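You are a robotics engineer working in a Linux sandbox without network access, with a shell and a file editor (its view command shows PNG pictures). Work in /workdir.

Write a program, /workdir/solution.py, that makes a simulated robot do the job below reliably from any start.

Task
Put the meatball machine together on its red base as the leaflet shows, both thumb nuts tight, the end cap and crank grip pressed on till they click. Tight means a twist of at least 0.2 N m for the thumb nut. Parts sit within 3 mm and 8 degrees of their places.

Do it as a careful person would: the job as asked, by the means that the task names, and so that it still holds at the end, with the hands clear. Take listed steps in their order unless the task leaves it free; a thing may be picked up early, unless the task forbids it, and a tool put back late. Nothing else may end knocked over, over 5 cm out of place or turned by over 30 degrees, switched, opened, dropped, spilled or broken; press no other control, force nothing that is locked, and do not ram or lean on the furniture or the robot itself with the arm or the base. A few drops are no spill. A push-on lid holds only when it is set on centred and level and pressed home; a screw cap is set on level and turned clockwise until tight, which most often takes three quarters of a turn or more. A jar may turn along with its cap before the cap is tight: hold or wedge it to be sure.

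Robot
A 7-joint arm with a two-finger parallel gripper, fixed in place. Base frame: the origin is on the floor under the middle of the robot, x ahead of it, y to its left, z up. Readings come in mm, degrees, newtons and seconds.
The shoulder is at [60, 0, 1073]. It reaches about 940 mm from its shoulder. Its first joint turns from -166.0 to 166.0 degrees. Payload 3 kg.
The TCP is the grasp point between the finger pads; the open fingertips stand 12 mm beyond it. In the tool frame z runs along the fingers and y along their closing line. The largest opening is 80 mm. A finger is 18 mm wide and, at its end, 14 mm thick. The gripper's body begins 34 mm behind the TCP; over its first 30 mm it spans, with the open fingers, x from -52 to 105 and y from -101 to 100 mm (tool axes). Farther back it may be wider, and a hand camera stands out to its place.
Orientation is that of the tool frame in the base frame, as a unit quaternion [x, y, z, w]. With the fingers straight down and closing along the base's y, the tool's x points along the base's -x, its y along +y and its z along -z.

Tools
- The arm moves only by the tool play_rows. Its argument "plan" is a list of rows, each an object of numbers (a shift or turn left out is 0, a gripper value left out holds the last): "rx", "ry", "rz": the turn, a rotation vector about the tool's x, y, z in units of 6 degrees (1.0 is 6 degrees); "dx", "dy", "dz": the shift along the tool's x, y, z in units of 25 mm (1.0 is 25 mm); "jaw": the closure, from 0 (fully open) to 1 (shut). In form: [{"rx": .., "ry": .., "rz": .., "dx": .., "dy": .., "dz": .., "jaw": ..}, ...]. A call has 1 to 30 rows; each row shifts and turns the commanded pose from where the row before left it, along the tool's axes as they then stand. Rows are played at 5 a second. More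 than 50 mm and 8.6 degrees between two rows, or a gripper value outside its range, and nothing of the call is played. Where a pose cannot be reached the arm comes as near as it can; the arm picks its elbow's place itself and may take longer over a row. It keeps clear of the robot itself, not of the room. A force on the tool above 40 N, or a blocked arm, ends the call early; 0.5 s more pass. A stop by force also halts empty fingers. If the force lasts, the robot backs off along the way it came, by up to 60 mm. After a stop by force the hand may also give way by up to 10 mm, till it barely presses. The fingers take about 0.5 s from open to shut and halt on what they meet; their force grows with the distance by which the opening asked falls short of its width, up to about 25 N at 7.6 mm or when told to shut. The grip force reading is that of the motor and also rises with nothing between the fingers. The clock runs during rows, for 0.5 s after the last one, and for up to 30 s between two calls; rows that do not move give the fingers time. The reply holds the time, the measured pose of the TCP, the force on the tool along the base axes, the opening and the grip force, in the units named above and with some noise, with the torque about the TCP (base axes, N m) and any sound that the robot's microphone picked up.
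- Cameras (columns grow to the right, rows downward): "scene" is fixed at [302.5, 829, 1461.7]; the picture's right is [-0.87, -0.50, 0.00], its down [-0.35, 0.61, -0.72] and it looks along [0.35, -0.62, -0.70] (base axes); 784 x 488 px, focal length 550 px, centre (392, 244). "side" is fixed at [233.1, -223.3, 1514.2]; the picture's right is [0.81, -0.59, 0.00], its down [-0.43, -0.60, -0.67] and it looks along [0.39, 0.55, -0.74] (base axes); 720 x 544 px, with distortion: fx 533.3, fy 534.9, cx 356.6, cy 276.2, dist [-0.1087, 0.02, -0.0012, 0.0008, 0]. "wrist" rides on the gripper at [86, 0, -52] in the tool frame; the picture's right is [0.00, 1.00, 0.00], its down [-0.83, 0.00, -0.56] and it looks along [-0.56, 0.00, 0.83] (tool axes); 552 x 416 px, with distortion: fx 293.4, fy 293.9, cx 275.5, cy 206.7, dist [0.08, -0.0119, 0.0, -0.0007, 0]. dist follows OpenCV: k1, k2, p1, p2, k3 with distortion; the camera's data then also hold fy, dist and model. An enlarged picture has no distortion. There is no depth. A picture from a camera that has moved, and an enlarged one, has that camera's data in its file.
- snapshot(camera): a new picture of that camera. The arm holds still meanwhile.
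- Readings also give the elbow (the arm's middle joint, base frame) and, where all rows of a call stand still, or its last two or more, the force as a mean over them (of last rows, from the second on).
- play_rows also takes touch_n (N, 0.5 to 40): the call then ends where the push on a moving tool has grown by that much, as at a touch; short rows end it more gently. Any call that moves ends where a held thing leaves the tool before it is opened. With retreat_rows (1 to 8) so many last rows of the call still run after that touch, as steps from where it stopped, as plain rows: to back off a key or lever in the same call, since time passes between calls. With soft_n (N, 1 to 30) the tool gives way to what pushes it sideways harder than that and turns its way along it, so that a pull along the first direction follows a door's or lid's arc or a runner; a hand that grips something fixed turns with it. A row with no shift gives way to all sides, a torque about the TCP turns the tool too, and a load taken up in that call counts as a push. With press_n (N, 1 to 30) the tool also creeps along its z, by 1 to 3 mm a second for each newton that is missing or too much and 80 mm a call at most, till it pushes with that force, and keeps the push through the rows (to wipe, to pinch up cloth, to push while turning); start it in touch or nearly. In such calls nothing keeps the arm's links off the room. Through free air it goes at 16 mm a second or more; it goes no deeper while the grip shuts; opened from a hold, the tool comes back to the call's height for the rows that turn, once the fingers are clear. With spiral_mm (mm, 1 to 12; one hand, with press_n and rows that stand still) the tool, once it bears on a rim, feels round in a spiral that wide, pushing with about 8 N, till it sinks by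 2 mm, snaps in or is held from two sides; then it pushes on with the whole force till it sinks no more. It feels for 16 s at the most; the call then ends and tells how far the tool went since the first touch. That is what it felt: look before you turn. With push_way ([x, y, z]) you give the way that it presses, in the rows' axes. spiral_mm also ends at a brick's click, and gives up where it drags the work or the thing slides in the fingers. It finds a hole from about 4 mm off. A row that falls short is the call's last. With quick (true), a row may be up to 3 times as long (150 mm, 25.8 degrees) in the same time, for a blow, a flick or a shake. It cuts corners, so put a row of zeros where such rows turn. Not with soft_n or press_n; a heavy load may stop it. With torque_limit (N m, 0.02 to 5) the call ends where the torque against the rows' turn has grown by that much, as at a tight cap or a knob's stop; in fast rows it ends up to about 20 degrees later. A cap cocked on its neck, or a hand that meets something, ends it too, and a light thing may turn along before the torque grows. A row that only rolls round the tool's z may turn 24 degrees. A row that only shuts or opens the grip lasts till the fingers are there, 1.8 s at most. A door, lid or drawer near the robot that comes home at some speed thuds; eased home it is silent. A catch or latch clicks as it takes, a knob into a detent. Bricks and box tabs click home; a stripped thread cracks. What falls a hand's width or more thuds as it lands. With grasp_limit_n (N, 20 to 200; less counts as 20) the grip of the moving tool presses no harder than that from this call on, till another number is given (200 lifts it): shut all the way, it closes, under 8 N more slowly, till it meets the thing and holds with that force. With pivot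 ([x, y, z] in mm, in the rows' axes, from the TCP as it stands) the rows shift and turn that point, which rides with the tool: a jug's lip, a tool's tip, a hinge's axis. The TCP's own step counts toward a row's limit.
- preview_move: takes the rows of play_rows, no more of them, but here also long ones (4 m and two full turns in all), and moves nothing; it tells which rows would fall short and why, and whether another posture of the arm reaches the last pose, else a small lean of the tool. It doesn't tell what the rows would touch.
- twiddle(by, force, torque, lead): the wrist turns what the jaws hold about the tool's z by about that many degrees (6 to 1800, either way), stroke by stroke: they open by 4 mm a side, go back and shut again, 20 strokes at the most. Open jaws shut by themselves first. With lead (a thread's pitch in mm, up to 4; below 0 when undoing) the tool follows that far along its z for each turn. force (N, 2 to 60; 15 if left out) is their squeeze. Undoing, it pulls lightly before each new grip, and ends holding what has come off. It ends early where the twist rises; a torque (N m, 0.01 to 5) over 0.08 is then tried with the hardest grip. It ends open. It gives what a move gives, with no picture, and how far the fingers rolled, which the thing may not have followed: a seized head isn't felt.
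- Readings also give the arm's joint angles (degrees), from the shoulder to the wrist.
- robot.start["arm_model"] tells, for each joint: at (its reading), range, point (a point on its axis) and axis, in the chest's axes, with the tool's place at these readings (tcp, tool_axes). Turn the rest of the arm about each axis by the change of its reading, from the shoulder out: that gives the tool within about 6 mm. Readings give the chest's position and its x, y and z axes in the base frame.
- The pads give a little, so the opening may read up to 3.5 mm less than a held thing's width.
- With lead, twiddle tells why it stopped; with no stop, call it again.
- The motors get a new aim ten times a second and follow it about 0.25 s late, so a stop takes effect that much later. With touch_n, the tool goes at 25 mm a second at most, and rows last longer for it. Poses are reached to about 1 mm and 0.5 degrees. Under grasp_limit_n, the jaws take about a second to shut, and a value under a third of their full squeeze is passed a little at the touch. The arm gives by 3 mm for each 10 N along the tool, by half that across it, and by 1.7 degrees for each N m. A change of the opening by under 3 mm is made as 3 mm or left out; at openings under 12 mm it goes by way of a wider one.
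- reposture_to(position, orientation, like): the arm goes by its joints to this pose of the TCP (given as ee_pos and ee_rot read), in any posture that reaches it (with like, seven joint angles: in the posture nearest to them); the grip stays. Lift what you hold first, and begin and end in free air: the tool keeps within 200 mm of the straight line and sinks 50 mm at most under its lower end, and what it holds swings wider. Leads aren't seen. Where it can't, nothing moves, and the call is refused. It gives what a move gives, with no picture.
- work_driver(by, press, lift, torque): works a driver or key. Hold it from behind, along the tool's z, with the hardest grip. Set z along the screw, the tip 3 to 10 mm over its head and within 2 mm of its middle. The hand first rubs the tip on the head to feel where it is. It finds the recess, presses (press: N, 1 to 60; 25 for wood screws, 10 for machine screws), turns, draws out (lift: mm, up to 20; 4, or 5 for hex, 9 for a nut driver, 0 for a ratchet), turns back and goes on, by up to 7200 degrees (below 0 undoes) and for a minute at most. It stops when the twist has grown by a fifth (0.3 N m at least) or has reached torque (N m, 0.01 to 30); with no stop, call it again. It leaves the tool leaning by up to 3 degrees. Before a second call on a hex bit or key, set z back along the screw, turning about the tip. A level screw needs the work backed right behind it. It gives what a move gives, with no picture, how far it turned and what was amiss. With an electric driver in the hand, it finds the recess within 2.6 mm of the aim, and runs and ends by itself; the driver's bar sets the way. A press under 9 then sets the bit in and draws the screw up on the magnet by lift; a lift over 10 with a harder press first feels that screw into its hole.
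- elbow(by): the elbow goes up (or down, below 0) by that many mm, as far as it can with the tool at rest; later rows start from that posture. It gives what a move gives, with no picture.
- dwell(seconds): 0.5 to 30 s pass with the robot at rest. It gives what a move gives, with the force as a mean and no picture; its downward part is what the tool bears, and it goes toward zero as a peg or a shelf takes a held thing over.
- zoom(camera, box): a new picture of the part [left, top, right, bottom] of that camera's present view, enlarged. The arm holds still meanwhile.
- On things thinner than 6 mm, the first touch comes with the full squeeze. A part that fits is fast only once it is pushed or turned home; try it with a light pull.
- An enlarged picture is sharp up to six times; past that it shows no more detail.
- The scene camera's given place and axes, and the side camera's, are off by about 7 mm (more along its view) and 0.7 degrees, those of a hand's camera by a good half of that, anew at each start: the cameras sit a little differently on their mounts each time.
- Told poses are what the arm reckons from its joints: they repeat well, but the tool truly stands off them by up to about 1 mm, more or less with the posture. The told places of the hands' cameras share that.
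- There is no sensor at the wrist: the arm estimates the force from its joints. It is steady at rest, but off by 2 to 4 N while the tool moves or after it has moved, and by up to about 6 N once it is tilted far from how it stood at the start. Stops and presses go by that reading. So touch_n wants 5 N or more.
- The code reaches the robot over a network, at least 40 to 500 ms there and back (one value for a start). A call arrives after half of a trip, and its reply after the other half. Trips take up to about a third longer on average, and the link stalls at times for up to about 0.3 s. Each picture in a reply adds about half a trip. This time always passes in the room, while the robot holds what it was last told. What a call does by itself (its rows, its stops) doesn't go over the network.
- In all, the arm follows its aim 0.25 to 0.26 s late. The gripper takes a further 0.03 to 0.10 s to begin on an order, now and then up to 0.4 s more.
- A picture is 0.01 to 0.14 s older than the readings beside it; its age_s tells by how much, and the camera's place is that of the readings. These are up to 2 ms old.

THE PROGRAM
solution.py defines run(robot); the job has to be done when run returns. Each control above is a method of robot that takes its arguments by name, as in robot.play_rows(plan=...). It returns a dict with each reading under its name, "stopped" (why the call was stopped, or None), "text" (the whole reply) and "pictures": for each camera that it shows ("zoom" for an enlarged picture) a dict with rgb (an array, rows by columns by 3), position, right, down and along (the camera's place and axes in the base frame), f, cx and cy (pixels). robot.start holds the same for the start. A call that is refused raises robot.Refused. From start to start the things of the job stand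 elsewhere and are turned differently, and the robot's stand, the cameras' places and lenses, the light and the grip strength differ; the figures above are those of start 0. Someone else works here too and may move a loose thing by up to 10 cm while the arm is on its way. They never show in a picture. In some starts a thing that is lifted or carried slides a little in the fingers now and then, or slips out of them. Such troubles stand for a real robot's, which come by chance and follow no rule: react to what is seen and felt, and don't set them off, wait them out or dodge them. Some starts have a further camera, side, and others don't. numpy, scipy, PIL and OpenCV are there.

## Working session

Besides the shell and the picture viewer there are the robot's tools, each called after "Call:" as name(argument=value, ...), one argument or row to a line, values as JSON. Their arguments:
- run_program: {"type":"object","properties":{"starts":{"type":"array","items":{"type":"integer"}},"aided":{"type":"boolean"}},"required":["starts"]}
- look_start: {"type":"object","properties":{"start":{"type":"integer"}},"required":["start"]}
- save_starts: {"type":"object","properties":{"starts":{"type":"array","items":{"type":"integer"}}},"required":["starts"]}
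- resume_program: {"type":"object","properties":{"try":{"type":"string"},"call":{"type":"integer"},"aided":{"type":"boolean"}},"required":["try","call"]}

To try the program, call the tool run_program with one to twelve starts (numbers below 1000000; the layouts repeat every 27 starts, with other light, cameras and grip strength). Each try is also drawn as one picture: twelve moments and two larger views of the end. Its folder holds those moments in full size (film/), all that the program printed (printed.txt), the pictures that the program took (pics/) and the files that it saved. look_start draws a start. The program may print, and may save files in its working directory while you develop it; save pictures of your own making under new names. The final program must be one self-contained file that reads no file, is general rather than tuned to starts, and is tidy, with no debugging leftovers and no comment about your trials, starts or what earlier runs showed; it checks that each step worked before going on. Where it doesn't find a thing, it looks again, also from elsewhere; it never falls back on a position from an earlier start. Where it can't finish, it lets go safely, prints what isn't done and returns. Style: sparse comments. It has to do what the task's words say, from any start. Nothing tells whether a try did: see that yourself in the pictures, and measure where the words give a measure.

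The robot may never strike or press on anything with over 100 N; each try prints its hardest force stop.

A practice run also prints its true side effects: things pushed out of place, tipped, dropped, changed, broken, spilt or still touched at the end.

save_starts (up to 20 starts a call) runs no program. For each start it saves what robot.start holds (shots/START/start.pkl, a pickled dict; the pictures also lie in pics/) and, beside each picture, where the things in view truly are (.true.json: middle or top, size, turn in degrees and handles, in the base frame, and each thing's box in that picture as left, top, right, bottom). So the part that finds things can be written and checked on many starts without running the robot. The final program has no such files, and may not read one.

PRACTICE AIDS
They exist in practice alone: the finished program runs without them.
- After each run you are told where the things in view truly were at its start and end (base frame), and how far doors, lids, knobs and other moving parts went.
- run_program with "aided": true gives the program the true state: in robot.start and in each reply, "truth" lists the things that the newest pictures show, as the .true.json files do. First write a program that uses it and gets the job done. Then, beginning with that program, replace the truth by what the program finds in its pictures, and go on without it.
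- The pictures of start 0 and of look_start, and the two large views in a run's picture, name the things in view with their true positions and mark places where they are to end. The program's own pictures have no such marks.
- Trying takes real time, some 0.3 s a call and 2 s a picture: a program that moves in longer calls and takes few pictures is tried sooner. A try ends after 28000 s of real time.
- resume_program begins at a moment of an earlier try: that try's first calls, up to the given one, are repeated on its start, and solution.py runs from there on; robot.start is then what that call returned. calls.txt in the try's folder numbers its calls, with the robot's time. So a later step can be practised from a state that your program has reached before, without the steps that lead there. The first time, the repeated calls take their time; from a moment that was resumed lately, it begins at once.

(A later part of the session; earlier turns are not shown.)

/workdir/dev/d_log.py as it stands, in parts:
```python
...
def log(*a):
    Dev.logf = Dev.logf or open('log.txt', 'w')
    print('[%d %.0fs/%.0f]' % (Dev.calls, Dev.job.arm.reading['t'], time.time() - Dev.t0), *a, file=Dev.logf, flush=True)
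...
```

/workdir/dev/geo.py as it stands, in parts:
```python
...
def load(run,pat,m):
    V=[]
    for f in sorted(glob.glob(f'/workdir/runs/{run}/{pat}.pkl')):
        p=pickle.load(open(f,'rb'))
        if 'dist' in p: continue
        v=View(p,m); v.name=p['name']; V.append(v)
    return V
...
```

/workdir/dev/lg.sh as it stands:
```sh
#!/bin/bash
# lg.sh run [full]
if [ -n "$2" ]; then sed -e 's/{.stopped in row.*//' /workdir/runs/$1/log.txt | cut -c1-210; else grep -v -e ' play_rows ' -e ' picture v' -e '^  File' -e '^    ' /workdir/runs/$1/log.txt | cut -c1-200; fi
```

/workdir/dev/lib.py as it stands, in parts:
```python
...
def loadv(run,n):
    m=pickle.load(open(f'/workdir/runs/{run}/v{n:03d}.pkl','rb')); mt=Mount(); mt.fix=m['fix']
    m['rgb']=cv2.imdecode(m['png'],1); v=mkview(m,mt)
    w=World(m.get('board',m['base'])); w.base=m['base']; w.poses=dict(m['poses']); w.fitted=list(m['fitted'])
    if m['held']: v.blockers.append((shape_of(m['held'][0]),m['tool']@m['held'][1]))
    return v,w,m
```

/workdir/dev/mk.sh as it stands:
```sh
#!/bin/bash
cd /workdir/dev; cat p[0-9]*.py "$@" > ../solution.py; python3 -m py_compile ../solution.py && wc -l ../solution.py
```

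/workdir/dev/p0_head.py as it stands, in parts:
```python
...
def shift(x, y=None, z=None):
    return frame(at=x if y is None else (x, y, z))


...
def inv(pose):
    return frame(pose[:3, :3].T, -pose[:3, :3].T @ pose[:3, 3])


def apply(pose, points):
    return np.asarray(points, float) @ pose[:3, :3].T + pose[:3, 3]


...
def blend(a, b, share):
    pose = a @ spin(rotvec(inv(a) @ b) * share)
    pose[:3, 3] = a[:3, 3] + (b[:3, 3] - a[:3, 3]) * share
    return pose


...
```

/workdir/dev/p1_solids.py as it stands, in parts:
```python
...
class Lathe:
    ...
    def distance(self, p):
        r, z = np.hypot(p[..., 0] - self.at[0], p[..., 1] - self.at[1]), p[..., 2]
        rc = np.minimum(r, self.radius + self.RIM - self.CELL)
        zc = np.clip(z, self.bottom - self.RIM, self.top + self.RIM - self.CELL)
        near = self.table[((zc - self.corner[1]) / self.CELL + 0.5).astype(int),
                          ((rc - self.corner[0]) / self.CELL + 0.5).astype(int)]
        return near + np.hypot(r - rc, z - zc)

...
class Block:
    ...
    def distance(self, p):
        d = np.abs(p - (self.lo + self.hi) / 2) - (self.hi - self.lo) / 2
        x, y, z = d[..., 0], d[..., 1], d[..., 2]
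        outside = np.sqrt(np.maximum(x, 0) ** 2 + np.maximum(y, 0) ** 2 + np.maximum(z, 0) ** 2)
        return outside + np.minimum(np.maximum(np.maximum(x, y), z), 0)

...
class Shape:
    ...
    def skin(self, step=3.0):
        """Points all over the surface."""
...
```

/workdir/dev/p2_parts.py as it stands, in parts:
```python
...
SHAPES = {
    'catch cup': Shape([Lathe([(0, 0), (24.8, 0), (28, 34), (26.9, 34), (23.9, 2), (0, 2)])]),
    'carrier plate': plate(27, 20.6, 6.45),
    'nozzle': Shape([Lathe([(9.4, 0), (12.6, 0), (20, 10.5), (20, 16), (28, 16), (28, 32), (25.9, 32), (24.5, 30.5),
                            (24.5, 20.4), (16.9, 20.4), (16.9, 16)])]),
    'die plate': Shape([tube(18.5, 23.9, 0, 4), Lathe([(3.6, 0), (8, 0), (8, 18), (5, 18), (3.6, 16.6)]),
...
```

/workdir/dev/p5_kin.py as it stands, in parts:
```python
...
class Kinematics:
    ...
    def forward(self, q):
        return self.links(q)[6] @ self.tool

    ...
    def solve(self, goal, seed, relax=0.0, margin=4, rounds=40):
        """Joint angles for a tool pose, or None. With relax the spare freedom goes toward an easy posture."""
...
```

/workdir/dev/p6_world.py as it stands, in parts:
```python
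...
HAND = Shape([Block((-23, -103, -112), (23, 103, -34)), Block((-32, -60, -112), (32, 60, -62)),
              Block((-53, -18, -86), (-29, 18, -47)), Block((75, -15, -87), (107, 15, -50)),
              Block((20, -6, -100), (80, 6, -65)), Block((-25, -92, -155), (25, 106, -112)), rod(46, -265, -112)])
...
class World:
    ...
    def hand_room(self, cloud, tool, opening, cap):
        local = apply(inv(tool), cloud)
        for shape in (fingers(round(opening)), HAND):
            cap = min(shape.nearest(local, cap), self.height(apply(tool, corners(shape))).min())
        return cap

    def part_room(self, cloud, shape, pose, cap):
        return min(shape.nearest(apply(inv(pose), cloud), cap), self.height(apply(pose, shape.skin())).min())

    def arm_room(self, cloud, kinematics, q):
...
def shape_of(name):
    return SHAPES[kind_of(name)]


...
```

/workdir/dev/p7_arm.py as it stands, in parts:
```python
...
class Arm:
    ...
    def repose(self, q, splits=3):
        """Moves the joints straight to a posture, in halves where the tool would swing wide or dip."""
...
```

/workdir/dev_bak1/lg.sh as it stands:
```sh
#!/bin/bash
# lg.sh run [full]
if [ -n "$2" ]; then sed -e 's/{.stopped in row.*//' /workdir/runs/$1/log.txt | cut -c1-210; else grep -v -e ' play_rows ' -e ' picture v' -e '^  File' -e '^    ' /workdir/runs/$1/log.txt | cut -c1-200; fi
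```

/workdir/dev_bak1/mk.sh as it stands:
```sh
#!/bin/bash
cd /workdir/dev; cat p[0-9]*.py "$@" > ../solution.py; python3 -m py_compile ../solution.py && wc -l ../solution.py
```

```bash
cd /workdir; ls runs | tail -20; ls runs/016_start5 | head -80; dev/lg.sh 016_start5 f | head -150
```

```text
007_start2
007_start3
007_start4
007_start5
007_start6
007_start7
007_start8
008_start0
008_start1
008_start4
008_start8
009_start5
009_start9
010_start5
011_start5
012_start5
013_start5
014_start5
015_start5
016_start5
calls.txt
film
film.png
log.txt
pics
printed.txt
solution.py
state0522.pkl
state0544.pkl
state0555.pkl
state0579.pkl
state0610.pkl
state0659.pkl
state0710.pkl
state0761.pkl
state0812.pkl
v001.jpg
v001.pkl
v002.jpg
v002.pkl
v003.jpg
v003.pkl
v004.jpg
v004.pkl
v005.jpg
v005.pkl
v006.jpg
v006.pkl
v007.jpg
v007.pkl
v008.jpg
v008.pkl
v009.jpg
v009.pkl
v010.jpg
v010.pkl
v011.jpg
v011.pkl
v012.jpg
v012.pkl
v013.jpg
v013.pkl
v014.jpg
v014.pkl
v015.jpg
v015.pkl
v016.jpg
v016.pkl
v017.jpg
v017.pkl
v018.jpg
v018.pkl
v019.jpg
v019.pkl
v020.jpg
v020.pkl
v021.jpg
v021.pkl
v022.jpg
v022.pkl
v023.jpg
v023.pkl
v024.jpg
v024.pkl
v025.jpg
v025.pkl
v026.jpg
v026.pkl
v027.jpg
v027.pkl
v028.jpg
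v028.pkl
v029.jpg
v029.pkl
v030.jpg
v030.pkl
v031.jpg
v031.pkl
v032.jpg
v032.pkl
[522 995s/1603] RESUMED /workdir/runs/015_start5/state0522.pkl
[522 995s/1603] ADVANCE crank grip force 0.0
[522 995s/1603] ADVANCE end cap grip force 0.0
[522 995s/1607]   TAKE end cap final cost 3.1 w 18.0 open 32 tau 10 (298.5 -147.0 -1.2 | -0.4 0.5 yaw 90) q [ -11.    1.    2.  155.   14.   32. -141.]
[523 1000s/1612]     play_rows 1 {} (6.7 -0.7 245.2 | -0.2 0.6 yaw -0) F [-0.3 -1.6 -0.9] Tz -0.1 w 31.9  
[524 1002s/1613]     reposture_to 0 {} (6.9 -1.1 375.4 | -0.2 0.6 yaw -0) F [ 0.4 -2.1  1.2] Tz -0.05 w 31.9  {'dq': np.float64(0.6), 'q': array([ 26.,   2.,   1., 108.,  -0.,  70., -64.])}
[525 1005s/1616]     reposture_to 0 {} (310.8 -138.9 103.0 | -8.1 -5.4 yaw 29) F [-0.8 -1.2 -0.9] Tz 0.01 w 31.9  {'dq': np.float64(16.1), 'q': array([   5.,    1.,  -14.,  155.,   14.,   32., -141.])}
[526 1005s/1617]     picture v001 f 1281
[526 1005s/1617]   resting 74 74 74 (298.2 -146.6 -1.1 | 0.0 -0.1 yaw 90) err [-0.7  0.4 -0.4] tilt 0
[527 1008s/1620]     play_rows 12 {'touch_n': 8} (302.7 -143.6 47.3 | -9.0 -4.8 yaw 30) F [-0.3 -2.9  1.6] Tz 0.05 w 31.9  
[528 1008s/1621]     picture v002 f 972
[528 1008s/1621]   resting 75 74 73 (298.1 -146.5 -1.1 | 0.0 -0.1 yaw 90) err [-0.8  0.5 -0.4] tilt 0
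[529 1010s/1622]     play_rows 1 {'touch_n': 8} (302.4 -143.9 42.9 | -8.9 -4.8 yaw 30) F [ 0.  -2.7  2.5] Tz -0.1 w 31.9  
[530 1012s/1625]     play_rows 8 {'touch_n': 8} (298.1 -146.5 19.8 | -8.9 -4.8 yaw 30) F [ 1.4 -2.8  0.4] Tz 0.04 w 31.9  
[531 1014s/1627]     play_rows 1 {} (298.2 -146.5 19.9 | -8.9 -4.8 yaw 30) F [ 1.4 -2.9  0.5] Tz 0.04 w 16.7  
[532 1017s/1636]     play_rows 11 {'touch_n': 15} (298.8 -146.5 69.8 | -8.9 -4.8 yaw 30) F [ 0.7 -1.8 -2. ] Tz -0.1 w 16.7  
[532 1017s/1636]   grasped w 16.7 force 31.2
[533 1017s/1637]     picture v003 f 716
[533 1017s/1637]   hold q 70 71 moved [ 0.2 -0.8  0.4] rot [ 0.4  0.2 -0.1] (298.2 -145.8 48.9 | 0.3 -0.5 yaw 90) err [-0.7  0.1 -0.4] tilt 0
[534 1021s/1644]     reposture_to 0 {} (0.2 -0.1 481.5 | 3.2 -9.6 yaw 105) F [ 1.  -3.3 -1.3] Tz -0.15 w 16.7  {'dq': np.float64(2.0), 'q': array([  24.,   12.,    2.,   78.,    1.,  100., -168.])}
[535 1023s/1647]     reposture_to 0 {} (0.7 0.3 260.9 | 3.2 -9.6 yaw 105) F [ 2.2 -1.3  1. ] Tz 0.03 w 16.7  {'dq': np.float64(3.5), 'q': array([  23.,   14.,    4.,  107.,    1.,   69., -169.])}
[535 1023s/1647]   brought, open 32 (0.7 0.3 260.9 | 3.2 -9.6 yaw 105) q [  23.   14.    4.  107.    1.   69. -169.]
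[536 1023s/1648]     picture v004 f 411
[536 1023s/1648]   hold q 59 61 moved [ 0.9  0.1 -0.1] rot [-0.1  0.7  0. ] (0.0 0.8 240.0 | -0.1 -0.9 yaw 165) err [-0.6 -0.1 -0.6] tilt 1
[536 1023s/1649]   sight True 0.41/2553 0.41/2559 moved [-0.4 -0.   0. ] total [0.5 0.6 0.3] 0.5
[536 1023s/1649]   gates (-0.1 -0.8 213.3 | 0.0 0.0 yaw 165)
[537 1026s/1652]     play_rows 1 {'touch_n': 8} (0.4 -1.7 260.3 | 3.0 -10.5 yaw 105) F [ 1.9 -3.   0.8] Tz -0.07 w 16.7  
[538 1027s/1654]     play_rows 4 {'touch_n': 8} (0.5 -0.8 241.7 | 3.0 -10.5 yaw 105) F [ 1.6 -0.7  0.7] Tz 0.02 w 16.7  
[539 1027s/1656]     picture v005 f 537
[539 1027s/1656]   hold q 54 55 moved [ 0.1 -0.  -0.1] rot [-0.2 -0.2  0. ] (-0.3 -0.4 220.8 | -0.3 0.2 yaw 165) err [-0.3  0.6  0.2] tilt 1
[539 1027s/1657]   sight True 0.39/4057 0.39/4071 moved [-0.  -0.2  0.1] total [0.5 0.4 0.4] 0.5
[539 1027s/1657]   gates (-0.0 -1.3 213.4 | 0.0 0.0 yaw 165)
[540 1031s/1666]     play_rows 6 {'touch_n': 8} (0.7 -1.8 230.4 | 3.0 -10.5 yaw 105) F [ 2.3 -2.5  0.7] Tz -0.05 w 16.7  
[541 1033s/1676]     play_rows 2 {'touch_n': 8} (0.9 -1.4 226.5 | 3.0 -10.5 yaw 105) F [ 0.3 -1.5  1.5] Tz 0.03 w 16.7  
[541 1033s/1676]   LOWER short -2.7 (0.1 -1.1 205.6 | -0.3 0.2 yaw 165)
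[542 1034s/1682]     play_rows 1 {} (1.0 -1.4 226.6 | 2.6 -10.6 yaw 105) F [ 1.3 -1.8  1.3] Tz 0.05 w 31.5  
[543 1036s/1684]     play_rows 7 {'touch_n': 8} (0.9 -1.7 262.0 | 2.6 -10.6 yaw 105) F [ 0.4 -1.4 -1.7] Tz -0.1 w 31.5  
[544 1036s/1685]     picture v006 f 390
[544 1036s/1686]   sight True 0.42/2527 0.42/2527 moved [-0.   0.1  0.1] total [0.5 0.5 0.5] 0.5
[544 1036s/1686]   INSPECT end cap up 0.4 q 64 59 66 (0.1 -0.4 203.7 | 0.7 0.5 yaw 165) err [-0.8 -0.4 -1.6] tilt 2 [([576.0, 259.0, 964.0], -12.0)]
[544 1036s/1686] ADVANCE end cap grip force 0.0
[545 1039s/1688]     play_rows 1 {} (0.9 -1.9 261.7 | 2.6 -10.6 yaw 105) F [ 0.4 -1.5 -1.7] Tz -0.1 w 0.0  
[546 1046s/1695]     reposture_to 0 {} (-0.2 -0.3 274.1 | 0.2 -0.0 yaw -150) F [ 0.7 -2.3  0.3] Tz 0.04 w 0.0  {'dq': np.float64(0.9), 'q': array([ 28.,   8.,  -1., 116.,   0.,  57.,  86.])}
[547 1046s/1696]     picture v007 f 413
[547 1046s/1696]   sight True 0.48/1903 moved [ 0.2 -0.6  0.3] total [ 0.7 -0.   0.9] 0.6
[547 1046s/1696]   INSPECT end cap up 0.4 q 58 51 62 (0.3 0.7 203.7 | 1.0 0.2 yaw 165) err [-0.4  0.1 -1.3] tilt 2 [([576.0, 259.0, 964.0], -12.0)]
[548 1050s/1700]     play_rows 8 {'touch_n': 8} (0.1 0.5 234.1 | 0.2 -0.2 yaw -150) F [-0.8 -2.2  0.7] Tz 0.13 w 0.0  
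[549 1051s/1708]     play_rows 4 {'touch_n': 8} (-0.2 0.7 233.0 | 0.2 -0.0 yaw -150) F [-0.5 -1.3  1.5] Tz -0.02 w 0.0 stopped in row 4: TOUCH 
[550 1054s/1730]     play_rows 10 {'press_n': 12} (-0.2 1.0 232.8 | 0.0 0.2 yaw -150) F [ 0.4 -1.7 11.8] Tz 0.04 w 0.0  
[550 1054s/1730]       TEXT mean force: [0.11, -1.53, 10.97] / ft_torque: [0.24, 0.05, 0.04] / width: 0.0 / grasp_force: 24.0
[551 1057s/1752]     play_rows 10 {'press_n': 20} (-0.2 1.5 232.2 | -0.2 0.3 yaw -150) F [-3.  -2.4 21.1] Tz 0.04 w 0.0  
[551 1057s/1752]       TEXT mean force: [-2.43, -2.28, 19.46] / ft_torque: [0.34, 0.11, 0.04] / width: 0.0 / grasp_force: 23.8
[552 1060s/1776]     play_rows 10 {'press_n': 30} (-0.6 1.2 231.3 | -0.1 0.5 yaw -150) F [-8.1 -4.8 31.2] Tz -0.06 w 0.0  {'heard': 'snap'}
[552 1060s/1776]       TEXT mean force: [-7.36, -4.32, 28.7] / ft_torque: [0.31, 0.1, -0.06] / width: 0.0 / grasp_force: 23.9 / heard: snap
[553 1061s/1790]     play_rows 10 {} (-0.8 1.6 231.8 | -0.2 0.6 yaw -150) F [-3.6 -4.1  4.9] Tz 0.04 w 0.8 stopped in row 4: the force on the tool passed its limit at 46 N (the readings are from after the stop)
[554 1064s/1797]     play_rows 9 {'touch_n': 15} (-1.0 1.7 273.2 | -0.4 0.8 yaw -150) F [ 0.5 -3.  -1.5] Tz -0.21 w 0.0  {'stops so far': '1, the hardest at 46 N'}
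[555 1064s/1797]     picture v008 f 412
[555 1064s/1798]   sight True 0.50/1900 moved [-0.2  0.2  0.2] total [0.4 0.2 1.1] 1.1
[555 1064s/1798]   INSPECT end cap up -0.1 q 54 40 59 (-0.4 1.0 203.2 | 0.3 0.5 yaw 164) err [-0.4 -0.4 -0.5] tilt 1 [([577.0, 260.0, 963.0], -12.0)]
[555 1064s/1798] ADVANCE crank grip grip force 0.1
[555 1064s/1803]   TAKE crank grip final cost 4.1 w 20.0 open 34 tau 40 (233.3 -33.7 7.7 | 29.2 60.7 yaw 64) q [-9. 49.  2. 82. 14. 94. 17.]
[556 1072s/1809]     play_rows 1 {} (-0.7 1.5 273.1 | -0.4 0.8 yaw -151) F [ 0.5 -2.9 -1.6] Tz -0.21 w 33.8  {'stops so far': '1, the hardest at 46 N'}
[557 1073s/1811]     reposture_to 0 {} (0.3 1.2 332.8 | -0.4 0.8 yaw -151) F [-0.5 -3.   0.8] Tz -0.08 w 33.8  {'stops so far': '1, the hardest at 46 N', 'dq': np.float64(0.2), 'q': array([ 27.,   4.,  -0., 111
[558 1076s/1813]     reposture_to 0 {} (273.3 37.7 73.8 | -21.1 -40.1 yaw -119) F [ 2.1 -1.9 -2.2] Tz -0.26 w 33.8  {'stops so far': '1, the hardest at 46 N', 'dq': np.float64(0.8), 'q': array([-8., 49.,  2., 8
[559 1076s/1814]     picture v009 f 1051
[559 1076s/1814]   resting 60 60 (233.2 -33.4 7.6 | 29.0 60.9 yaw 66) err [-0.4 -0.1 -1.4] tilt 87
[560 1080s/1817]     play_rows 12 {'touch_n': 8} (252.7 0.9 34.0 | -21.2 -40.5 yaw -119) F [ 2.3 -3.1 -0.5] Tz -0.28 w 33.8  {'stops so far': '1, the hardest at 46 N'}
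[561 1080s/1818]     picture v010 f 713
[561 1080s/1818]   resting 62 61 (233.2 -33.3 7.9 | 29.2 60.7 yaw 65) err [-0.3  0.  -0.9] tilt 87
[562 1081s/1819]     play_rows 1 {'touch_n': 8} (251.4 -1.6 31.7 | -21.2 -40.5 yaw -119) F [ 3.4 -4.7  1. ] Tz -0.22 w 33.8  {'stops so far': '1, the hardest at 46 N'}
[563 1084s/1821]     play_rows 8 {'touch_n': 8} (242.7 -16.4 15.6 | -21.2 -40.5 yaw -119) F [ 1.4 -3.6 -0.2] Tz -0.24 w 33.8  {'stops so far': '1, the hardest at 46 N'}
[564 1085s/1826]     play_rows 1 {} (243.3 -16.7 16.1 | -21.1 -40.5 yaw -119) F [ 0.3 -3.3  1.3] Tz -0.28 w 19.0  {'stops so far': '1, the hardest at 46 N'}
[565 1088s/1835]     play_rows 10 {'touch_n': 15} (243.7 -17.6 64.8 | -21.2 -40.5 yaw -119) F [ 0.9 -3.6 -2.5] Tz -0.49 w 19.0  {'stops so far': '1, the hardest at 46 N'}
[565 1088s/1835]   grasped w 19.0 force 31.7
[566 1088s/1837]     picture v011 f 674
[566 1088s/1837]   hold q 71 70 moved [-0.5  0.5 -1.1] rot [ 0.2 -1.1 -0.5] (234.4 -33.6 56.5 | 28.6 61.2 yaw 69) err [-0.3  0.9 -1. ] tilt 88
[567 1093s/1850]     reposture_to 0 {} (72.5 -0.3 319.9 | -39.0 0.1 yaw -1) F [ 0.9 -0.2 -0.6] Tz -0.09 w 19.0  {'stops so far': '1, the hardest at 46 N', 'dq': np.float64(0.6), 'q': array([   8.,   -1.,    2.,
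[568 1094s/1852]     reposture_to 0 {} (72.5 0.5 259.2 | -38.9 -0.0 yaw -1) F [ 0.9 -1.2  0.4] Tz 0.07 w 19.0  {'stops so far': '1, the hardest at 46 N', 'dq': np.float64(0.6), 'q': array([   9.,    4.,    2., 
[568 1094s/1852]   brought, open 34 (72.5 0.5 259.2 | -38.9 -0.0 yaw -1) q [   9.    4.    2.  127.   50.   54. -112.]
[569 1094s/1853]     picture v012 f 317
[569 1094s/1853]   hold q 79 78 moved [-0.  -0.7  0.8] rot [-0.1  1.9  0.6] (65.4 0.6 239.7 | -1.9 0.5 yaw 179) err [-0.4  0.6 -1. ] tilt 1
[569 1094s/1854]   sight True 0.41/2160 0.42/2144 moved [ 2.   0.1 -0.5] total [2.5 0.3 0.6] 0.7
[569 1094s/1854]   gates (67.0 -0.2 227.7 | 0.0 0.0 yaw 180)
[570 1097s/1858]     play_rows 2 {'touch_n': 8} (75.0 -0.6 253.9 | -41.1 0.1 yaw -0) F [-0.7 -0.8  0.3] Tz -0.12 w 19.0  {'stops so far': '1, the hardest at 46 N'}
[571 1097s/1859]     picture v013 f 420
[571 1097s/1859]   hold q 78 79 moved [-0.1 -0.4 -0.2] rot [ 0.3 -0.2  0. ] (67.1 0.1 234.9 | 0.5 -0.1 yaw 179) err [-0.8  0.6 -0.3] tilt 1
[571 1097s/1861]   sight True 0.43/3391 0.43/3404 moved [ 0.1 -0.   0.1] total [2.6 0.3 0.7] 0.5
[571 1097s/1861]   gates (67.1 -0.2 227.5 | 0.0 0.0 yaw 180)
[572 1101s/1867]     play_rows 6 {'touch_n': 8} (75.3 -0.6 242.3 | -40.6 -0.0 yaw -0) F [ 1.  -1.4  0.3] Tz -0.04 w 19.0  {'stops so far': '1, the hardest at 46 N'}
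[573 1103s/1869]     play_rows 3 {'touch_n': 8} (75.3 -0.6 231.8 | -40.4 0.1 yaw 0) F [-0.2 -1.2  0.7] Tz 0.07 w 19.0  {'stops so far': '1, the hardest at 46 N'}
[574 1104s/1872]     play_rows 5 {'touch_n': 8} (75.3 -0.8 222.5 | -40.5 -0.0 yaw 0) F [ 1.2 -1.7  2.9] Tz 0.09 w 19.0  {'stops so far': '1, the hardest at 46 N'}
[574 1104s/1872]   LOWER short -3.6 (67.6 -0.1 203.4 | -0.1 -0.2 yaw 180)
[575 1106s/1875]     play_rows 1 {} (75.3 -0.8 222.7 | -40.5 -0.0 yaw 0) F [ 1.1 -1.6  3. ] Tz 0.09 w 33.8  {'stops so far': '1, the hardest at 46 N'}
[576 1108s/1877]     play_rows 8 {'touch_n': 8} (75.1 -0.7 259.6 | -40.5 -0.0 yaw 0) F [ 1.9 -0.1 -0.9] Tz -0.07 w 33.8  {'stops so far': '1, the hardest at 46 N'}
[577 1108s/1878]     picture v014 f 305
[577 1108s/1879]   sight True 0.44/1814 0.44/1811 moved [-0.3  0.1 -0.4] total [2.3 0.4 0.3] 0.6
[577 1108s/1879]   TROUBLE in inspect the crank grip isn't seen in its place
[577 1108s/1879]   TROUBLE in advance the crank grip isn't seen in its place
[577 1108s/1879] RECOVER
[578 1111s/1881]     dwell 0 {'seconds': 0.5} (75.4 -1.0 259.7 | -40.5 0.0 yaw 0) F [ 1.9 -0.1 -1. ] Tz -0.07 w 33.8  {'stops so far': '1, the hardest at 46 N'}
[579 1112s/1882]     play_rows 1 {'touch_n': 25} (75.5 -1.0 261.0 | -40.4 0.1 yaw -0) F [ 1.3 -0.9 -1.5] Tz -0.18 w 33.8  {'stops so far': '1, the hardest at 46 N'}
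[579 1112s/1882] ADVANCE crank grip grip force 0.1
[579 1112s/1882] LOOK NEAR [ 65.   -0.1 202. ] missing ['crank grip']
[580 1114s/1883]     reposture_to 0 {} (74.7 -1.2 321.1 | -40.5 0.0 yaw 0) F [ 0.8 -0.7  0. ] Tz -0.04 w 33.8  {'stops so far': '1, the hardest at 46 N', 'dq': np.float64(0.2), 'q': array([   7.,   -2.,    2., 
[581 1116s/1885]     reposture_to 0 {} (-112.7 -35.2 281.0 | 48.7 7.5 yaw 4) F [-1.3 -3.  -0.3] Tz 0.2 w 33.8  {'stops so far': '1, the hardest at 46 N', 'dq': np.float64(0.8), 'q': array([ 54.,  32.,  -5.,  84
[585 1116s/1889]     picture v015 f 960
[586 1121s/1892]     reposture_to 0 {} (22.6 -120.1 319.7 | 19.9 8.2 yaw -47) F [ 0.5 -0.2  1.4] Tz -0.15 w 33.8  {'stops so far': '1, the hardest at 46 N', 'dq': np.float64(0.2), 'q': array([ 37., -12.,   2., 
[590 1121s/1896]     picture v016 f 815
[591 1126s/1899]     reposture_to 0 {} (160.4 7.3 320.2 | -4.8 -13.5 yaw -45) F [-1.1 -1.7 -0.4] Tz -0.11 w 33.8  {'stops so far': '1, the hardest at 46 N', 'dq': np.float64(0.2), 'q': array([  8.,   5.,   0., 
[595 1126s/1903]     picture v017 f 815
[596 1130s/1905]     reposture_to 0 {} (10.5 24.0 295.8 | 26.3 -3.8 yaw 2) F [ 0.4 -4.5  0.1] Tz -0.04 w 33.8  {'stops so far': '1, the hardest at 46 N', 'dq': np.float64(0.3), 'q': array([ 33.,  19.,  -2.,  95
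[600 1130s/1908]     picture v018 f 868
[600 1130s/1912]   sight True 0.44/11841 0.44/11836 moved [-1.8  0.  -1. ] total [ 0.5  0.4 -0.7] 0.5
[600 1130s/1918]   looked [('crank grip', '(69.4 -0.1 190.2 | 0.2 0.0 yaw 89) err [-0.6  0.3 -0.3] tilt 0')] missing []
[600 1130s/1919]   TAKE crank grip final cost 1.4 w 22.4 open 36 tau 0 (69.4 -0.1 190.2 | 0.2 0.0 yaw 89) q [ 20.   1.  -0. 119.   0.  60. -40.]
[601 1145s/1929]     play_rows 1 {} (12.3 24.0 296.8 | 26.1 -3.7 yaw 2) F [ 0.4 -4.4  0.1] Tz -0.04 w 36.9  {'stops so far': '1, the hardest at 46 N'}
[602 1146s/1931]     reposture_to 0 {} (70.1 -0.1 308.4 | -0.6 0.2 yaw -31) F [ 0.1 -0.4  0.3] Tz 0.02 w 36.9  {'stops so far': '1, the hardest at 46 N', 'dq': np.float64(4.8), 'q': array([ 25.,   1.,  -5., 119
[603 1146s/1932]     picture v019 f 954
[603 1146s/1932]   resting 49 49 49 (69.5 -0.2 189.9 | 0.0 -0.1 yaw 89) err [-0.5  0.1 -0.6] tilt 0
[604 1150s/1935]     play_rows 12 {'touch_n': 8} (69.7 -0.1 249.8 | -0.1 0.0 yaw -31) F [-0.7 -1.8  1.3] Tz 0.02 w 36.9  {'stops so far': '1, the hardest at 46 N'}
[605 1150s/1936]     picture v020 f 658
[605 1150s/1936]   resting 51 50 50 (69.5 -0.0 189.8 | 0.0 -0.1 yaw 89) err [-0.5  0.3 -0.7] tilt 0
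[606 1152s/1937]     play_rows 1 {'touch_n': 8} (69.5 -0.2 245.0 | -0.1 0.0 yaw -31) F [-2.3 -2.   2.2] Tz -0.04 w 36.9  {'stops so far': '1, the hardest at 46 N'}
[607 1153s/1938]     play_rows 1 {} (69.8 -0.0 246.4 | -0.1 0.2 yaw -31) F [-0.7 -2.5  0.8] Tz -0.09 w 36.9  {'stops so far': '1, the hardest at 46 N'}
[608 1156s/1952]     play_rows 9 {'touch_n': 8} (70.6 0.4 234.6 | -0.1 0.0 yaw -31) F [-0.5 -1.5 -0.5] Tz -0.08 w 36.9 stopped in row 8: TOUCH {'heard': 'pop', 'stops so far': '1, the hardest at 46 N', 'stopped
[608 1156s/1952]   TROUBLE in grasp the fingers met something at the crank grip
[608 1156s/1952]   TROUBLE in take the fingers met something at the crank grip
[608 1156s/1952]   TROUBLE in advance the fingers met something at the crank grip
[608 1156s/1952] RECOVER
[609 1157s/1954]     dwell 0 {'seconds': 0.5} (69.7 0.1 234.7 | -0.0 0.1 yaw -31) F [ 1.4 -2.2 -0.6] Tz 0.04 w 36.9  {'stops so far': '1, the hardest at 46 N'}
[610 1161s/1957]     play_rows 15 {'touch_n': 25} (69.7 -0.1 308.0 | -0.1 0.2 yaw -31) F [ 0.2 -1.7 -2.8] Tz -0.14 w 36.9  {'stops so far': '1, the hardest at 46 N'}
[610 1161s/1957] ADVANCE crank grip grip force 0.1
[610 1161s/1957] LOOK NEAR [ 69.4  -0.1 190.2] missing []
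[611 1164s/1959]     reposture_to 0 {} (-107.8 -36.2 281.2 | 48.5 7.4 yaw 5) F [-0.8 -2.4  1.5] Tz 0.08 w 36.9  {'stops so far': '1, the hardest at 46 N', 'dq': np.float64(0.5), 'q': array([ 53.,  31.,  -4.,  8
[615 1164s/1962]     picture v021 f 954
[616 1169s/1965]     reposture_to 0 {} (27.4 -120.2 321.1 | 19.8 8.3 yaw -46) F [ 0.3 -0.6 -1.1] Tz 0.0 w 36.9  {'stops so far': '1, the hardest at 46 N', 'dq': np.float64(0.7), 'q': array([ 37., -12.,   1., 13
[620 1169s/1968]     picture v022 f 815
[621 1174s/1970]     reposture_to 0 {} (164.2 7.5 321.0 | -4.4 -13.6 yaw -45) F [ 0.2 -2.1 -1.3] Tz 0.0 w 36.9  {'stops so far': '1, the hardest at 46 N', 'dq': np.float64(1.1), 'q': array([  7.,   5.,   1., 11
[625 1174s/1974]     picture v023 f 813
[626 1178s/1976]     reposture_to 0 {} (15.0 23.9 296.3 | 26.2 -3.8 yaw 2) F [-0.8 -4.  -1.2] Tz 0.04 w 36.9  {'stops so far': '1, the hardest at 46 N', 'dq': np.float64(0.4), 'q': array([ 32.,  19.,  -1.,  96.
[630 1178s/1980]     picture v024 f 865
[630 1178s/1983]   sight True 0.45/11098 0.45/11094 moved [-0.5  0.1  0.3] total [-0.   0.5 -0.4] 0.5
[630 1178s/1983]   looked [] missing []
[630 1178s/1985]   TAKE crank grip final cost 1.4 w 22.4 open 36 tau 0 (69.8 -0.1 189.6 | 0.2 -0.1 yaw 89) q [ 20.   1.  -0. 119.   0.  61. -55.]
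[631 1186s/1989]     play_rows 1 {} (15.4 23.8 296.4 | 26.1 -3.8 yaw 2) F [-0.4 -3.9 -1.4] Tz -0.03 w 36.9  {'stops so far': '1, the hardest at 46 N'}
[632 1188s/1990]     reposture_to 0 {} (69.8 -0.1 315.3 | -0.1 0.2 yaw -16) F [ 1.4 -0.1  0.9] Tz -0.04 w 36.9  {'stops so far': '1, the hardest at 46 N', 'dq': np.float64(3.6), 'q': array([ 24.,   1.,  -4., 11
[633 1188s/1991]     picture v025 f 1063
[633 1188s/1991]   resting 48 48 48 (70.1 -0.2 189.7 | 0.0 -0.1 yaw 89) err [-0.5  0.3 -0.5] tilt 0
[634 1192s/1993]     play_rows 12 {'touch_n': 8} (69.6 0.3 258.9 | -0.0 0.1 yaw -16) F [ 0.6 -1.4 -0.4] Tz 0.06 w 36.9  {'stops so far': '1, the hardest at 46 N'}
[635 1192s/1994]     picture v026 f 739
```

```bash
cd /workdir; cat > dev/t.py <<'E'
exec(open('/workdir/dev/lib.py').read())
S=pickle.load(open('/workdir/runs/016_start5/state0555.pkl','rb'))
K=Kinematics(S['start'])
v,w,m=loadv('016_start5',11)
v2,w2,m2=loadv('016_start5',12)
a=m['q']; b=np.array([8,-1,2,119,44,52,-108.]) 
import re
for l in open('/workdir/runs/016_start5/log.txt'):
    if l.startswith(('[567','[558')): print(l[-120:])
goal=w.base@inv(w.base)@shift(0,0,60)@m2['tool']
b=K.solve(goal,m2['q']); print(a,b)
cloud=w.cloud()
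held=m['held']
for s in np.linspace(0,1,21):
    q=a+(b-a)*s; T=K.forward(q)
    L=blend(K.forward(a),K.forward(b),s)
    print('%.2f'%s,(inv(w.base)@T)[:3,3],'hand %.0f arm %.0f part %.0f'%(w.hand_room(cloud,T,19,150),w.arm_room(cloud,K,q),w.part_room(cloud,shape_of(held[0]),T@held[1],150)),' | line',(inv(w.base)@L)[:3,3],'hand %.0f part %.0f'%(w.hand_room(cloud,L,19,150),w.part_room(cloud,shape_of(held[0]),L@held[1],150)))
E
python3 dev/t.py; sed -n 565,570p runs/016_start5/calls.txt | cut -c1-400; ls runs/016_start5/film
```

```text
3.8  {'stops so far': '1, the hardest at 46 N', 'dq': np.float64(0.8), 'q': array([-8., 49.,  2., 82., 14., 94., 16.])}

o far': '1, the hardest at 46 N', 'dq': np.float64(0.6), 'q': array([   8.,   -1.,    2.,  125.,   46.,   60., -106.])}

[-6.9 40.9  2.3 99.  15.7 85.7 15.6] [   8.21   -1.11    1.59  124.56   46.12   59.55 -105.93]
0.00 [243.81 -17.43  64.53] hand 47 arm 30 part 47  | line [243.81 -17.43  64.53] hand 47 part 47
0.05 [233.79 -12.03  76.7 ] hand 59 arm 30 part 55  | line [235.25 -16.54  77.27] hand 60 part 57
0.10 [223.79  -7.09  89.03] hand 65 arm 30 part 66  | line [226.69 -15.65  90.  ] hand 63 part 68
0.15 [213.83  -2.61 101.49] hand 54 arm 30 part 79  | line [218.12 -14.76 102.74] hand 50 part 82
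0.20 [203.95   1.39 114.07] hand 48 arm 30 part 91  | line [209.56 -13.86 115.47] hand 42 part 94
0.25 [194.17   4.91 126.76] hand 45 arm 30 part 102  | line [200.99 -12.97 128.2 ] hand 34 part 107
0.30 [184.49   7.94 139.55] hand 42 arm 30 part 95  | line [192.43 -12.08 140.94] hand 29 part 103
0.35 [174.96  10.5  152.42] hand 37 arm 30 part 82  | line [183.87 -11.19 153.67] hand 24 part 91
0.40 [165.58  12.56 165.36] hand 36 arm 30 part 71  | line [175.3  -10.3  166.41] hand 18 part 80
0.45 [156.38  14.14 178.34] hand 41 arm 30 part 60  | line [166.74  -9.4  179.14] hand 28 part 71
0.50 [147.38  15.23 191.36] hand 43 arm 30 part 51  | line [158.17  -8.51 191.88] hand 40 part 63
0.55 [138.6   15.84 204.39] hand 38 arm 30 part 45  | line [149.61  -7.62 204.61] hand 49 part 57
0.60 [130.06  15.96 217.42] hand 34 arm 30 part 38  | line [141.04  -6.73 217.34] hand 45 part 52
0.65 [121.78  15.61 230.42] hand 28 arm 30 part 34  | line [132.48  -5.84 230.08] hand 41 part 45
0.70 [113.78  14.78 243.39] hand 29 arm 30 part 28  | line [123.92  -4.94 242.81] hand 38 part 39
0.75 [106.07  13.5  256.29] hand 34 arm 30 part 23  | line [115.35  -4.05 255.55] hand 38 part 33
0.80 [ 98.68  11.75 269.12] hand 41 arm 30 part 28  | line [106.79  -3.16 268.28] hand 43 part 30
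0.85 [ 91.61   9.56 281.84] hand 47 arm 30 part 38  | line [ 98.22  -2.27 281.02] hand 49 part 36
0.90 [ 84.89   6.93 294.45] hand 55 arm 30 part 49  | line [ 89.66  -1.37 293.75] hand 55 part 48
0.95 [ 78.52   3.88 306.92] hand 66 arm 30 part 60  | line [ 81.09  -0.48 306.48] hand 65 part 60
1.00 [ 72.53   0.41 319.22] hand 78 arm 30 part 74  | line [ 72.53   0.41 319.22] hand 78 part 74
565 1087.9 s play_rows
566 1088.2 s zoom
567 1092.8 s reposture_to
568 1094.0 s reposture_to
569 1094.3 s zoom
570 1096.9 s play_rows
00_545s.png
01_609s.png
02_642s.png
03_713s.png
04_793s.png
05_881s.png
06_928s.png
07_1031s.png
08_1147s.png
09_1273s.png
10_1341s.png
11_1478s.png
```

```bash
cd /workdir; ls runs/016_start5/pics | head -30; cat > dev/t.py <<'E'
exec(open('/workdir/dev/lib.py').read())
for n in range(6,15):
    v,w,m=loadv('016_start5',n)
    print(n,[(k,t['centre'],t['yaw'],t['tilt'],t.get('box')) for k in ('crank','feed spindle','bearing bush') for t in m['truth'].get(k,[])])
S=pickle.load(open('/workdir/runs/016_start5/state0555.pkl','rb'))
K=Kinematics(S['start'])
v,w,m=loadv('016_start5',11)
v2,w2,m2=loadv('016_start5',12)
a=m['q']; b=np.array([8.21,-1.11,1.59,124.56,46.12,59.55,-105.93])
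from scipy.spatial import ConvexHull
pts=np.concatenate([list(itertools.product(*zip(s.lo,s.hi))) for s in HAND.solids[:5]])
E=ConvexHull(pts).equations
cr=apply(w.poses['crank'],SHAPES['crank'].skin())
big=Shape([Block((-52,-101,-100),(105,100,-34))])
for (a,b) in [(a,b),(np.array([27,4,0,111,0,65,86.]),np.array([-8,49,2,82,14,94,16.]))]:
  for s in np.linspace(0,1,21):
    q=a+(b-a)*s; T=K.forward(q); p=apply(inv(T),cr)
    d=HAND.distance(p); i=d.argmin()
    print('%.2f'%s,'model %.0f'%d.min(),p[i],'hull %.0f'%(p@E[:,:3].T+E[:,3]).max(1).min(),'box %.0f'%big.distance(p).min())
E
python3 dev/t.py
```

```text
579_zoom.json
579_zoom.png
583_zoom.json
583_zoom.png
585_zoom.json
585_zoom.png
590_zoom.json
590_zoom.png
593_zoom.json
593_zoom.png
596_zoom.json
596_zoom.png
602_zoom.json
602_zoom.png
605_zoom.json
605_zoom.png
613_zoom.json
613_zoom.png
617_zoom.json
617_zoom.png
619_zoom.json
619_zoom.png
625_zoom.json
625_zoom.png
628_zoom.json
628_zoom.png
630_zoom.json
630_zoom.png
636_zoom.json
636_zoom.png
6 [('crank', [575.0, 227.0, 960.0], -90.0, 5, None), ('feed spindle', [576.0, 260.0, 904.0], -89.0, 0, None), ('bearing bush', [575.0, 260.0, 933.0], -110.0, 1, None)]
7 [('crank', [575.0, 227.0, 960.0], -90.0, 5, None), ('feed spindle', [576.0, 260.0, 904.0], -89.0, 0, None), ('bearing bush', [575.0, 260.0, 933.0], -110.0, 1, None)]
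8 [('crank', [577.0, 228.0, 961.0], -90.0, 1, None), ('feed spindle', [576.0, 260.0, 904.0], -89.0, 1, None), ('bearing bush', [576.0, 260.0, 932.0], -110.0, 1, None)]
9 [('crank', [577.0, 228.0, 961.0], -90.0, 1, None), ('feed spindle', [576.0, 260.0, 904.0], -89.0, 1, None), ('bearing bush', [576.0, 260.0, 932.0], -110.0, 1, None)]
10 [('crank', [577.0, 228.0, 961.0], -90.0, 1, None), ('feed spindle', [576.0, 260.0, 904.0], -89.0, 1, None), ('bearing bush', [576.0, 260.0, 932.0], -110.0, 1, None)]
11 [('crank', [577.0, 228.0, 961.0], -90.0, 1, None), ('feed spindle', [576.0, 260.0, 904.0], -89.0, 1, None), ('bearing bush', [576.0, 260.0, 932.0], -111.0, 1, None)]
12 [('crank', [562.0, 233.0, 963.0], -114.0, 2, None), ('feed spindle', [576.0, 260.0, 904.0], -114.0, 2, None), ('bearing bush', [575.0, 261.0, 933.0], -113.0, 3, None)]
13 [('crank', [562.0, 233.0, 963.0], -114.0, 2, None), ('feed spindle', [576.0, 260.0, 904.0], -114.0, 2, None), ('bearing bush', [575.0, 261.0, 933.0], -113.0, 3, None)]
14 [('crank', [562.0, 233.0, 963.0], -114.0, 2, None), ('feed spindle', [576.0, 260.0, 904.0], -114.0, 2, None), ('bearing bush', [575.0, 261.0, 933.0], -113.0, 3, None)]
0.00 model 126 [135.6  160.49 -40.9 ] hull 121 box 66
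0.05 model 104 [107.34 163.44 -32.72] hull 103 box 59
0.10 model 83 [ 80.45 162.05 -24.56] hull 82 box 59
0.15 model 65 [ 55.55 156.73 -16.43] hull 61 box 58
0.20 model 53 [ 33.14 147.94  -8.37] hull 43 box 54
0.25 model 45 [ 17.79 139.4   -6.74] hull 34 box 48
0.30 model 42 [  0.94 125.84   1.01] hull 32 box 44
0.35 model 37 [  0.51 128.3   -6.61] hull 27 box 39
0.40 model 36 [-12.02 113.06   0.48] hull 34 box 37
0.45 model 41 [-21.06  96.86   7.45] hull 41 box 41
0.50 model 48 [-26.59  80.31  14.3 ] hull 48 box 48
0.55 model 55 [-28.71  63.98  21.01] hull 55 box 55
0.60 model 62 [-27.59  48.41  27.56] hull 62 box 62
0.65 model 68 [-23.47  34.12  33.94] hull 68 box 68
0.70 model 74 [-16.66  21.55  40.16] hull 74 box 74
0.75 model 80 [-7.56 11.09 46.18] hull 80 box 80
0.80 model 86 [ 3.42  3.05 52.02] hull 86 box 86
0.85 model 92 [15.82 -2.31 57.66] hull 92 box 92
0.90 model 97 [29.15 -4.84 63.1 ] hull 97 box 97
0.95 model 104 [42.91 -4.44 68.34] hull 104 box 102
1.00 model 113 [56.61 -1.11 73.37] hull 112 box 107
0.00 model 148 [-58.94 -32.3  109.32] hull 146 box 143
0.05 model 133 [-44.68 -31.26  96.89] hull 131 box 131
0.10 model 119 [-31.94 -27.39  84.38] hull 118 box 118
0.15 model 106 [-17.59 -25.46  72.28] hull 106 box 106
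0.20 model 95 [ -3.1  -22.97  60.54] hull 95 box 95
0.25 model 83 [ 11.56 -19.83  49.28] hull 83 box 83
0.30 model 73 [ 24.92 -14.75  38.59] hull 73 box 73
0.35 model 64 [ 38.22 -11.44  28.54] hull 64 box 62
0.40 model 61 [53.28 -5.85 19.15] hull 58 box 53
0.45 model 61 [69.89  2.25 10.59] hull 52 box 45
0.50 model 53 [83.38  8.57  2.95] hull 48 box 37
0.55 model 46 [98.24 17.59 -3.72] hull 44 box 30
0.60 model 43 [112.78  27.93  -9.32] hull 41 box 26
0.65 model 47 [126.91  36.71 -12.92] hull 39 box 30
0.70 model 59 [140.41  49.83 -16.23] hull 46 box 38
0.75 model 74 [151.53  64.53 -16.73] hull 55 box 42
0.80 model 91 [143.16  84.09  -3.63] hull 72 box 49
0.85 model 107 [152.77 100.45  -4.12] hull 89 box 56
0.90 model 125 [161.02 118.01  -3.31] hull 107 box 65
0.95 model 144 [167.71 136.68  -1.18] hull 124 box 78
1.00 model 159 [166.72 156.67   7.94] hull 141 box 94
```

```bash
cd /workdir; cat > dev/d_exp.py <<'E'
import pickle
def run(robot):
    arm = Arm(robot)
    a = arm.q; b = np.array([0, 25, 2, 85, 46, 90, -106.])
    arm.repose(b, 0)
    print(a, arm.q, arm.reading['t'], arm.reading['text'])
    pickle.dump(dict(start=dict(robot.start), b=arm.q), open('exp.pkl', 'wb'))
E
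dev/mk.sh d_exp.py
```

```text
2129 ../solution.py
```

Call:
run_program(
  starts=[5],
)

```text
start 5: the program ran to its end; ended at 4 s after 1 calls; force stops 0; side effects: none; picture: runs/017_start5/film.png
truly, at the start (base frame, mm): catch cup middle [358.0, 389.0, 762.0], turned 106.0 degrees; carrier plate middle [468.0, 260.0, 766.0], turned -90.0 degrees; nozzle middle [430.0, 490.0, 768.0], turned -90.0 degrees; die plate middle [650.0, 438.0, 759.0], turned 82.0 degrees; barrel middle [354.0, 509.0, 766.0], turned -37.0 degrees; feed spindle middle [563.0, 420.0, 765.0], turned 143.0 degrees; hopper middle [538.0, 586.0, 765.0], turned -174.0 degrees; bridge bar middle [402.0, 260.0, 766.0], turned -90.0 degrees; bearing bush middle [691.0, 82.0, 762.0], turned -157.0 degrees; crank middle [390.0, 109.0, 767.0], turned 141.0 degrees; thumb nut middle [552.0, 78.0, 757.0], turned 101.0 degrees; thumb nut middle [638.0, 17.0, 757.0], turned 123.0 degrees; end cap middle [430.0, -40.0, 758.0], turned -90.0 degrees; crank grip middle [564.0, 16.0, 761.0], turned 66.0 degrees; machine base middle [575.0, 260.0, 844.0], turned -90.0 degrees; blue work board middle [540.0, 260.0, 760.0], turned -90.0 degrees
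truly, at the end (base frame, mm): catch cup middle [358.0, 389.0, 762.0], turned 106.0 degrees; carrier plate middle [468.0, 260.0, 766.0], turned -90.0 degrees; nozzle middle [430.0, 490.0, 768.0], turned -90.0 degrees; die plate middle [650.0, 438.0, 759.0], turned 82.0 degrees; barrel middle [354.0, 509.0, 766.0], turned -37.0 degrees; feed spindle middle [563.0, 420.0, 765.0], turned 143.0 degrees; hopper middle [538.0, 586.0, 765.0], turned -174.0 degrees; bridge bar middle [402.0, 260.0, 766.0], turned -90.0 degrees; bearing bush middle [691.0, 82.0, 762.0], turned -157.0 degrees; crank middle [390.0, 109.0, 767.0], turned 141.0 degrees; thumb nut middle [552.0, 78.0, 757.0], turned 101.0 degrees; thumb nut middle [638.0, 17.0, 757.0], turned 123.0 degrees; end cap middle [430.0, -40.0, 758.0], turned -90.0 degrees; crank grip middle [564.0, 16.0, 761.0], turned 66.0 degrees; machine leaflet middle [872.0, 266.0, 873.0], turned -98.0 degrees; machine base middle [575.0, 260.0, 844.0], turned -90.0 degrees
[ 35.  -16.1   0.  145.9   0.   50.1  35. ] [  -1.1   25.     3.5   84.9   45.3   89.6 -105.5] 4.2 t: 4.2
ee_pos: [686.2, 168.7, 1107.9]
ee_rot: [0.691, -0.588, -0.366, -0.208]
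ft_force: [-1.1, -0.8, -0.8]
ft_torque: [0.33, 0.06, -0.2]
width: 80.2
grasp_force: 0.1
joint angles: [-1.1, 25.0, 3.5, 84.9, 45.3, 89.6, -105.5]
elbow: [268.1, 1.0, 1323.8]
chest position: [-0.0, 0.0, 1072.9]
chest axes: [[1.0, -0.0001, 0.0], [0.0001, 1.0, 0.0], [0.0, 0.0, 1.0]]
```

```bash
cd /workdir; ls runs/017_start5/film; python3 -c "
from PIL import Image; import glob
print([Image.open(f).size for f in sorted(glob.glob('runs/017_start5/film/*'))])"
```

```text
00_0s.png
01_0s.png
02_0s.png
03_0s.png
04_0s.png
05_0s.png
06_4s.png
07_4s.png
08_4s.png
09_4s.png
10_4s.png
11_4s.png
[(640, 400), (640, 400), (640, 400), (640, 400), (640, 400), (640, 400), (640, 400), (640, 400), (640, 400), (640, 400), (640, 400), (640, 400)]
```

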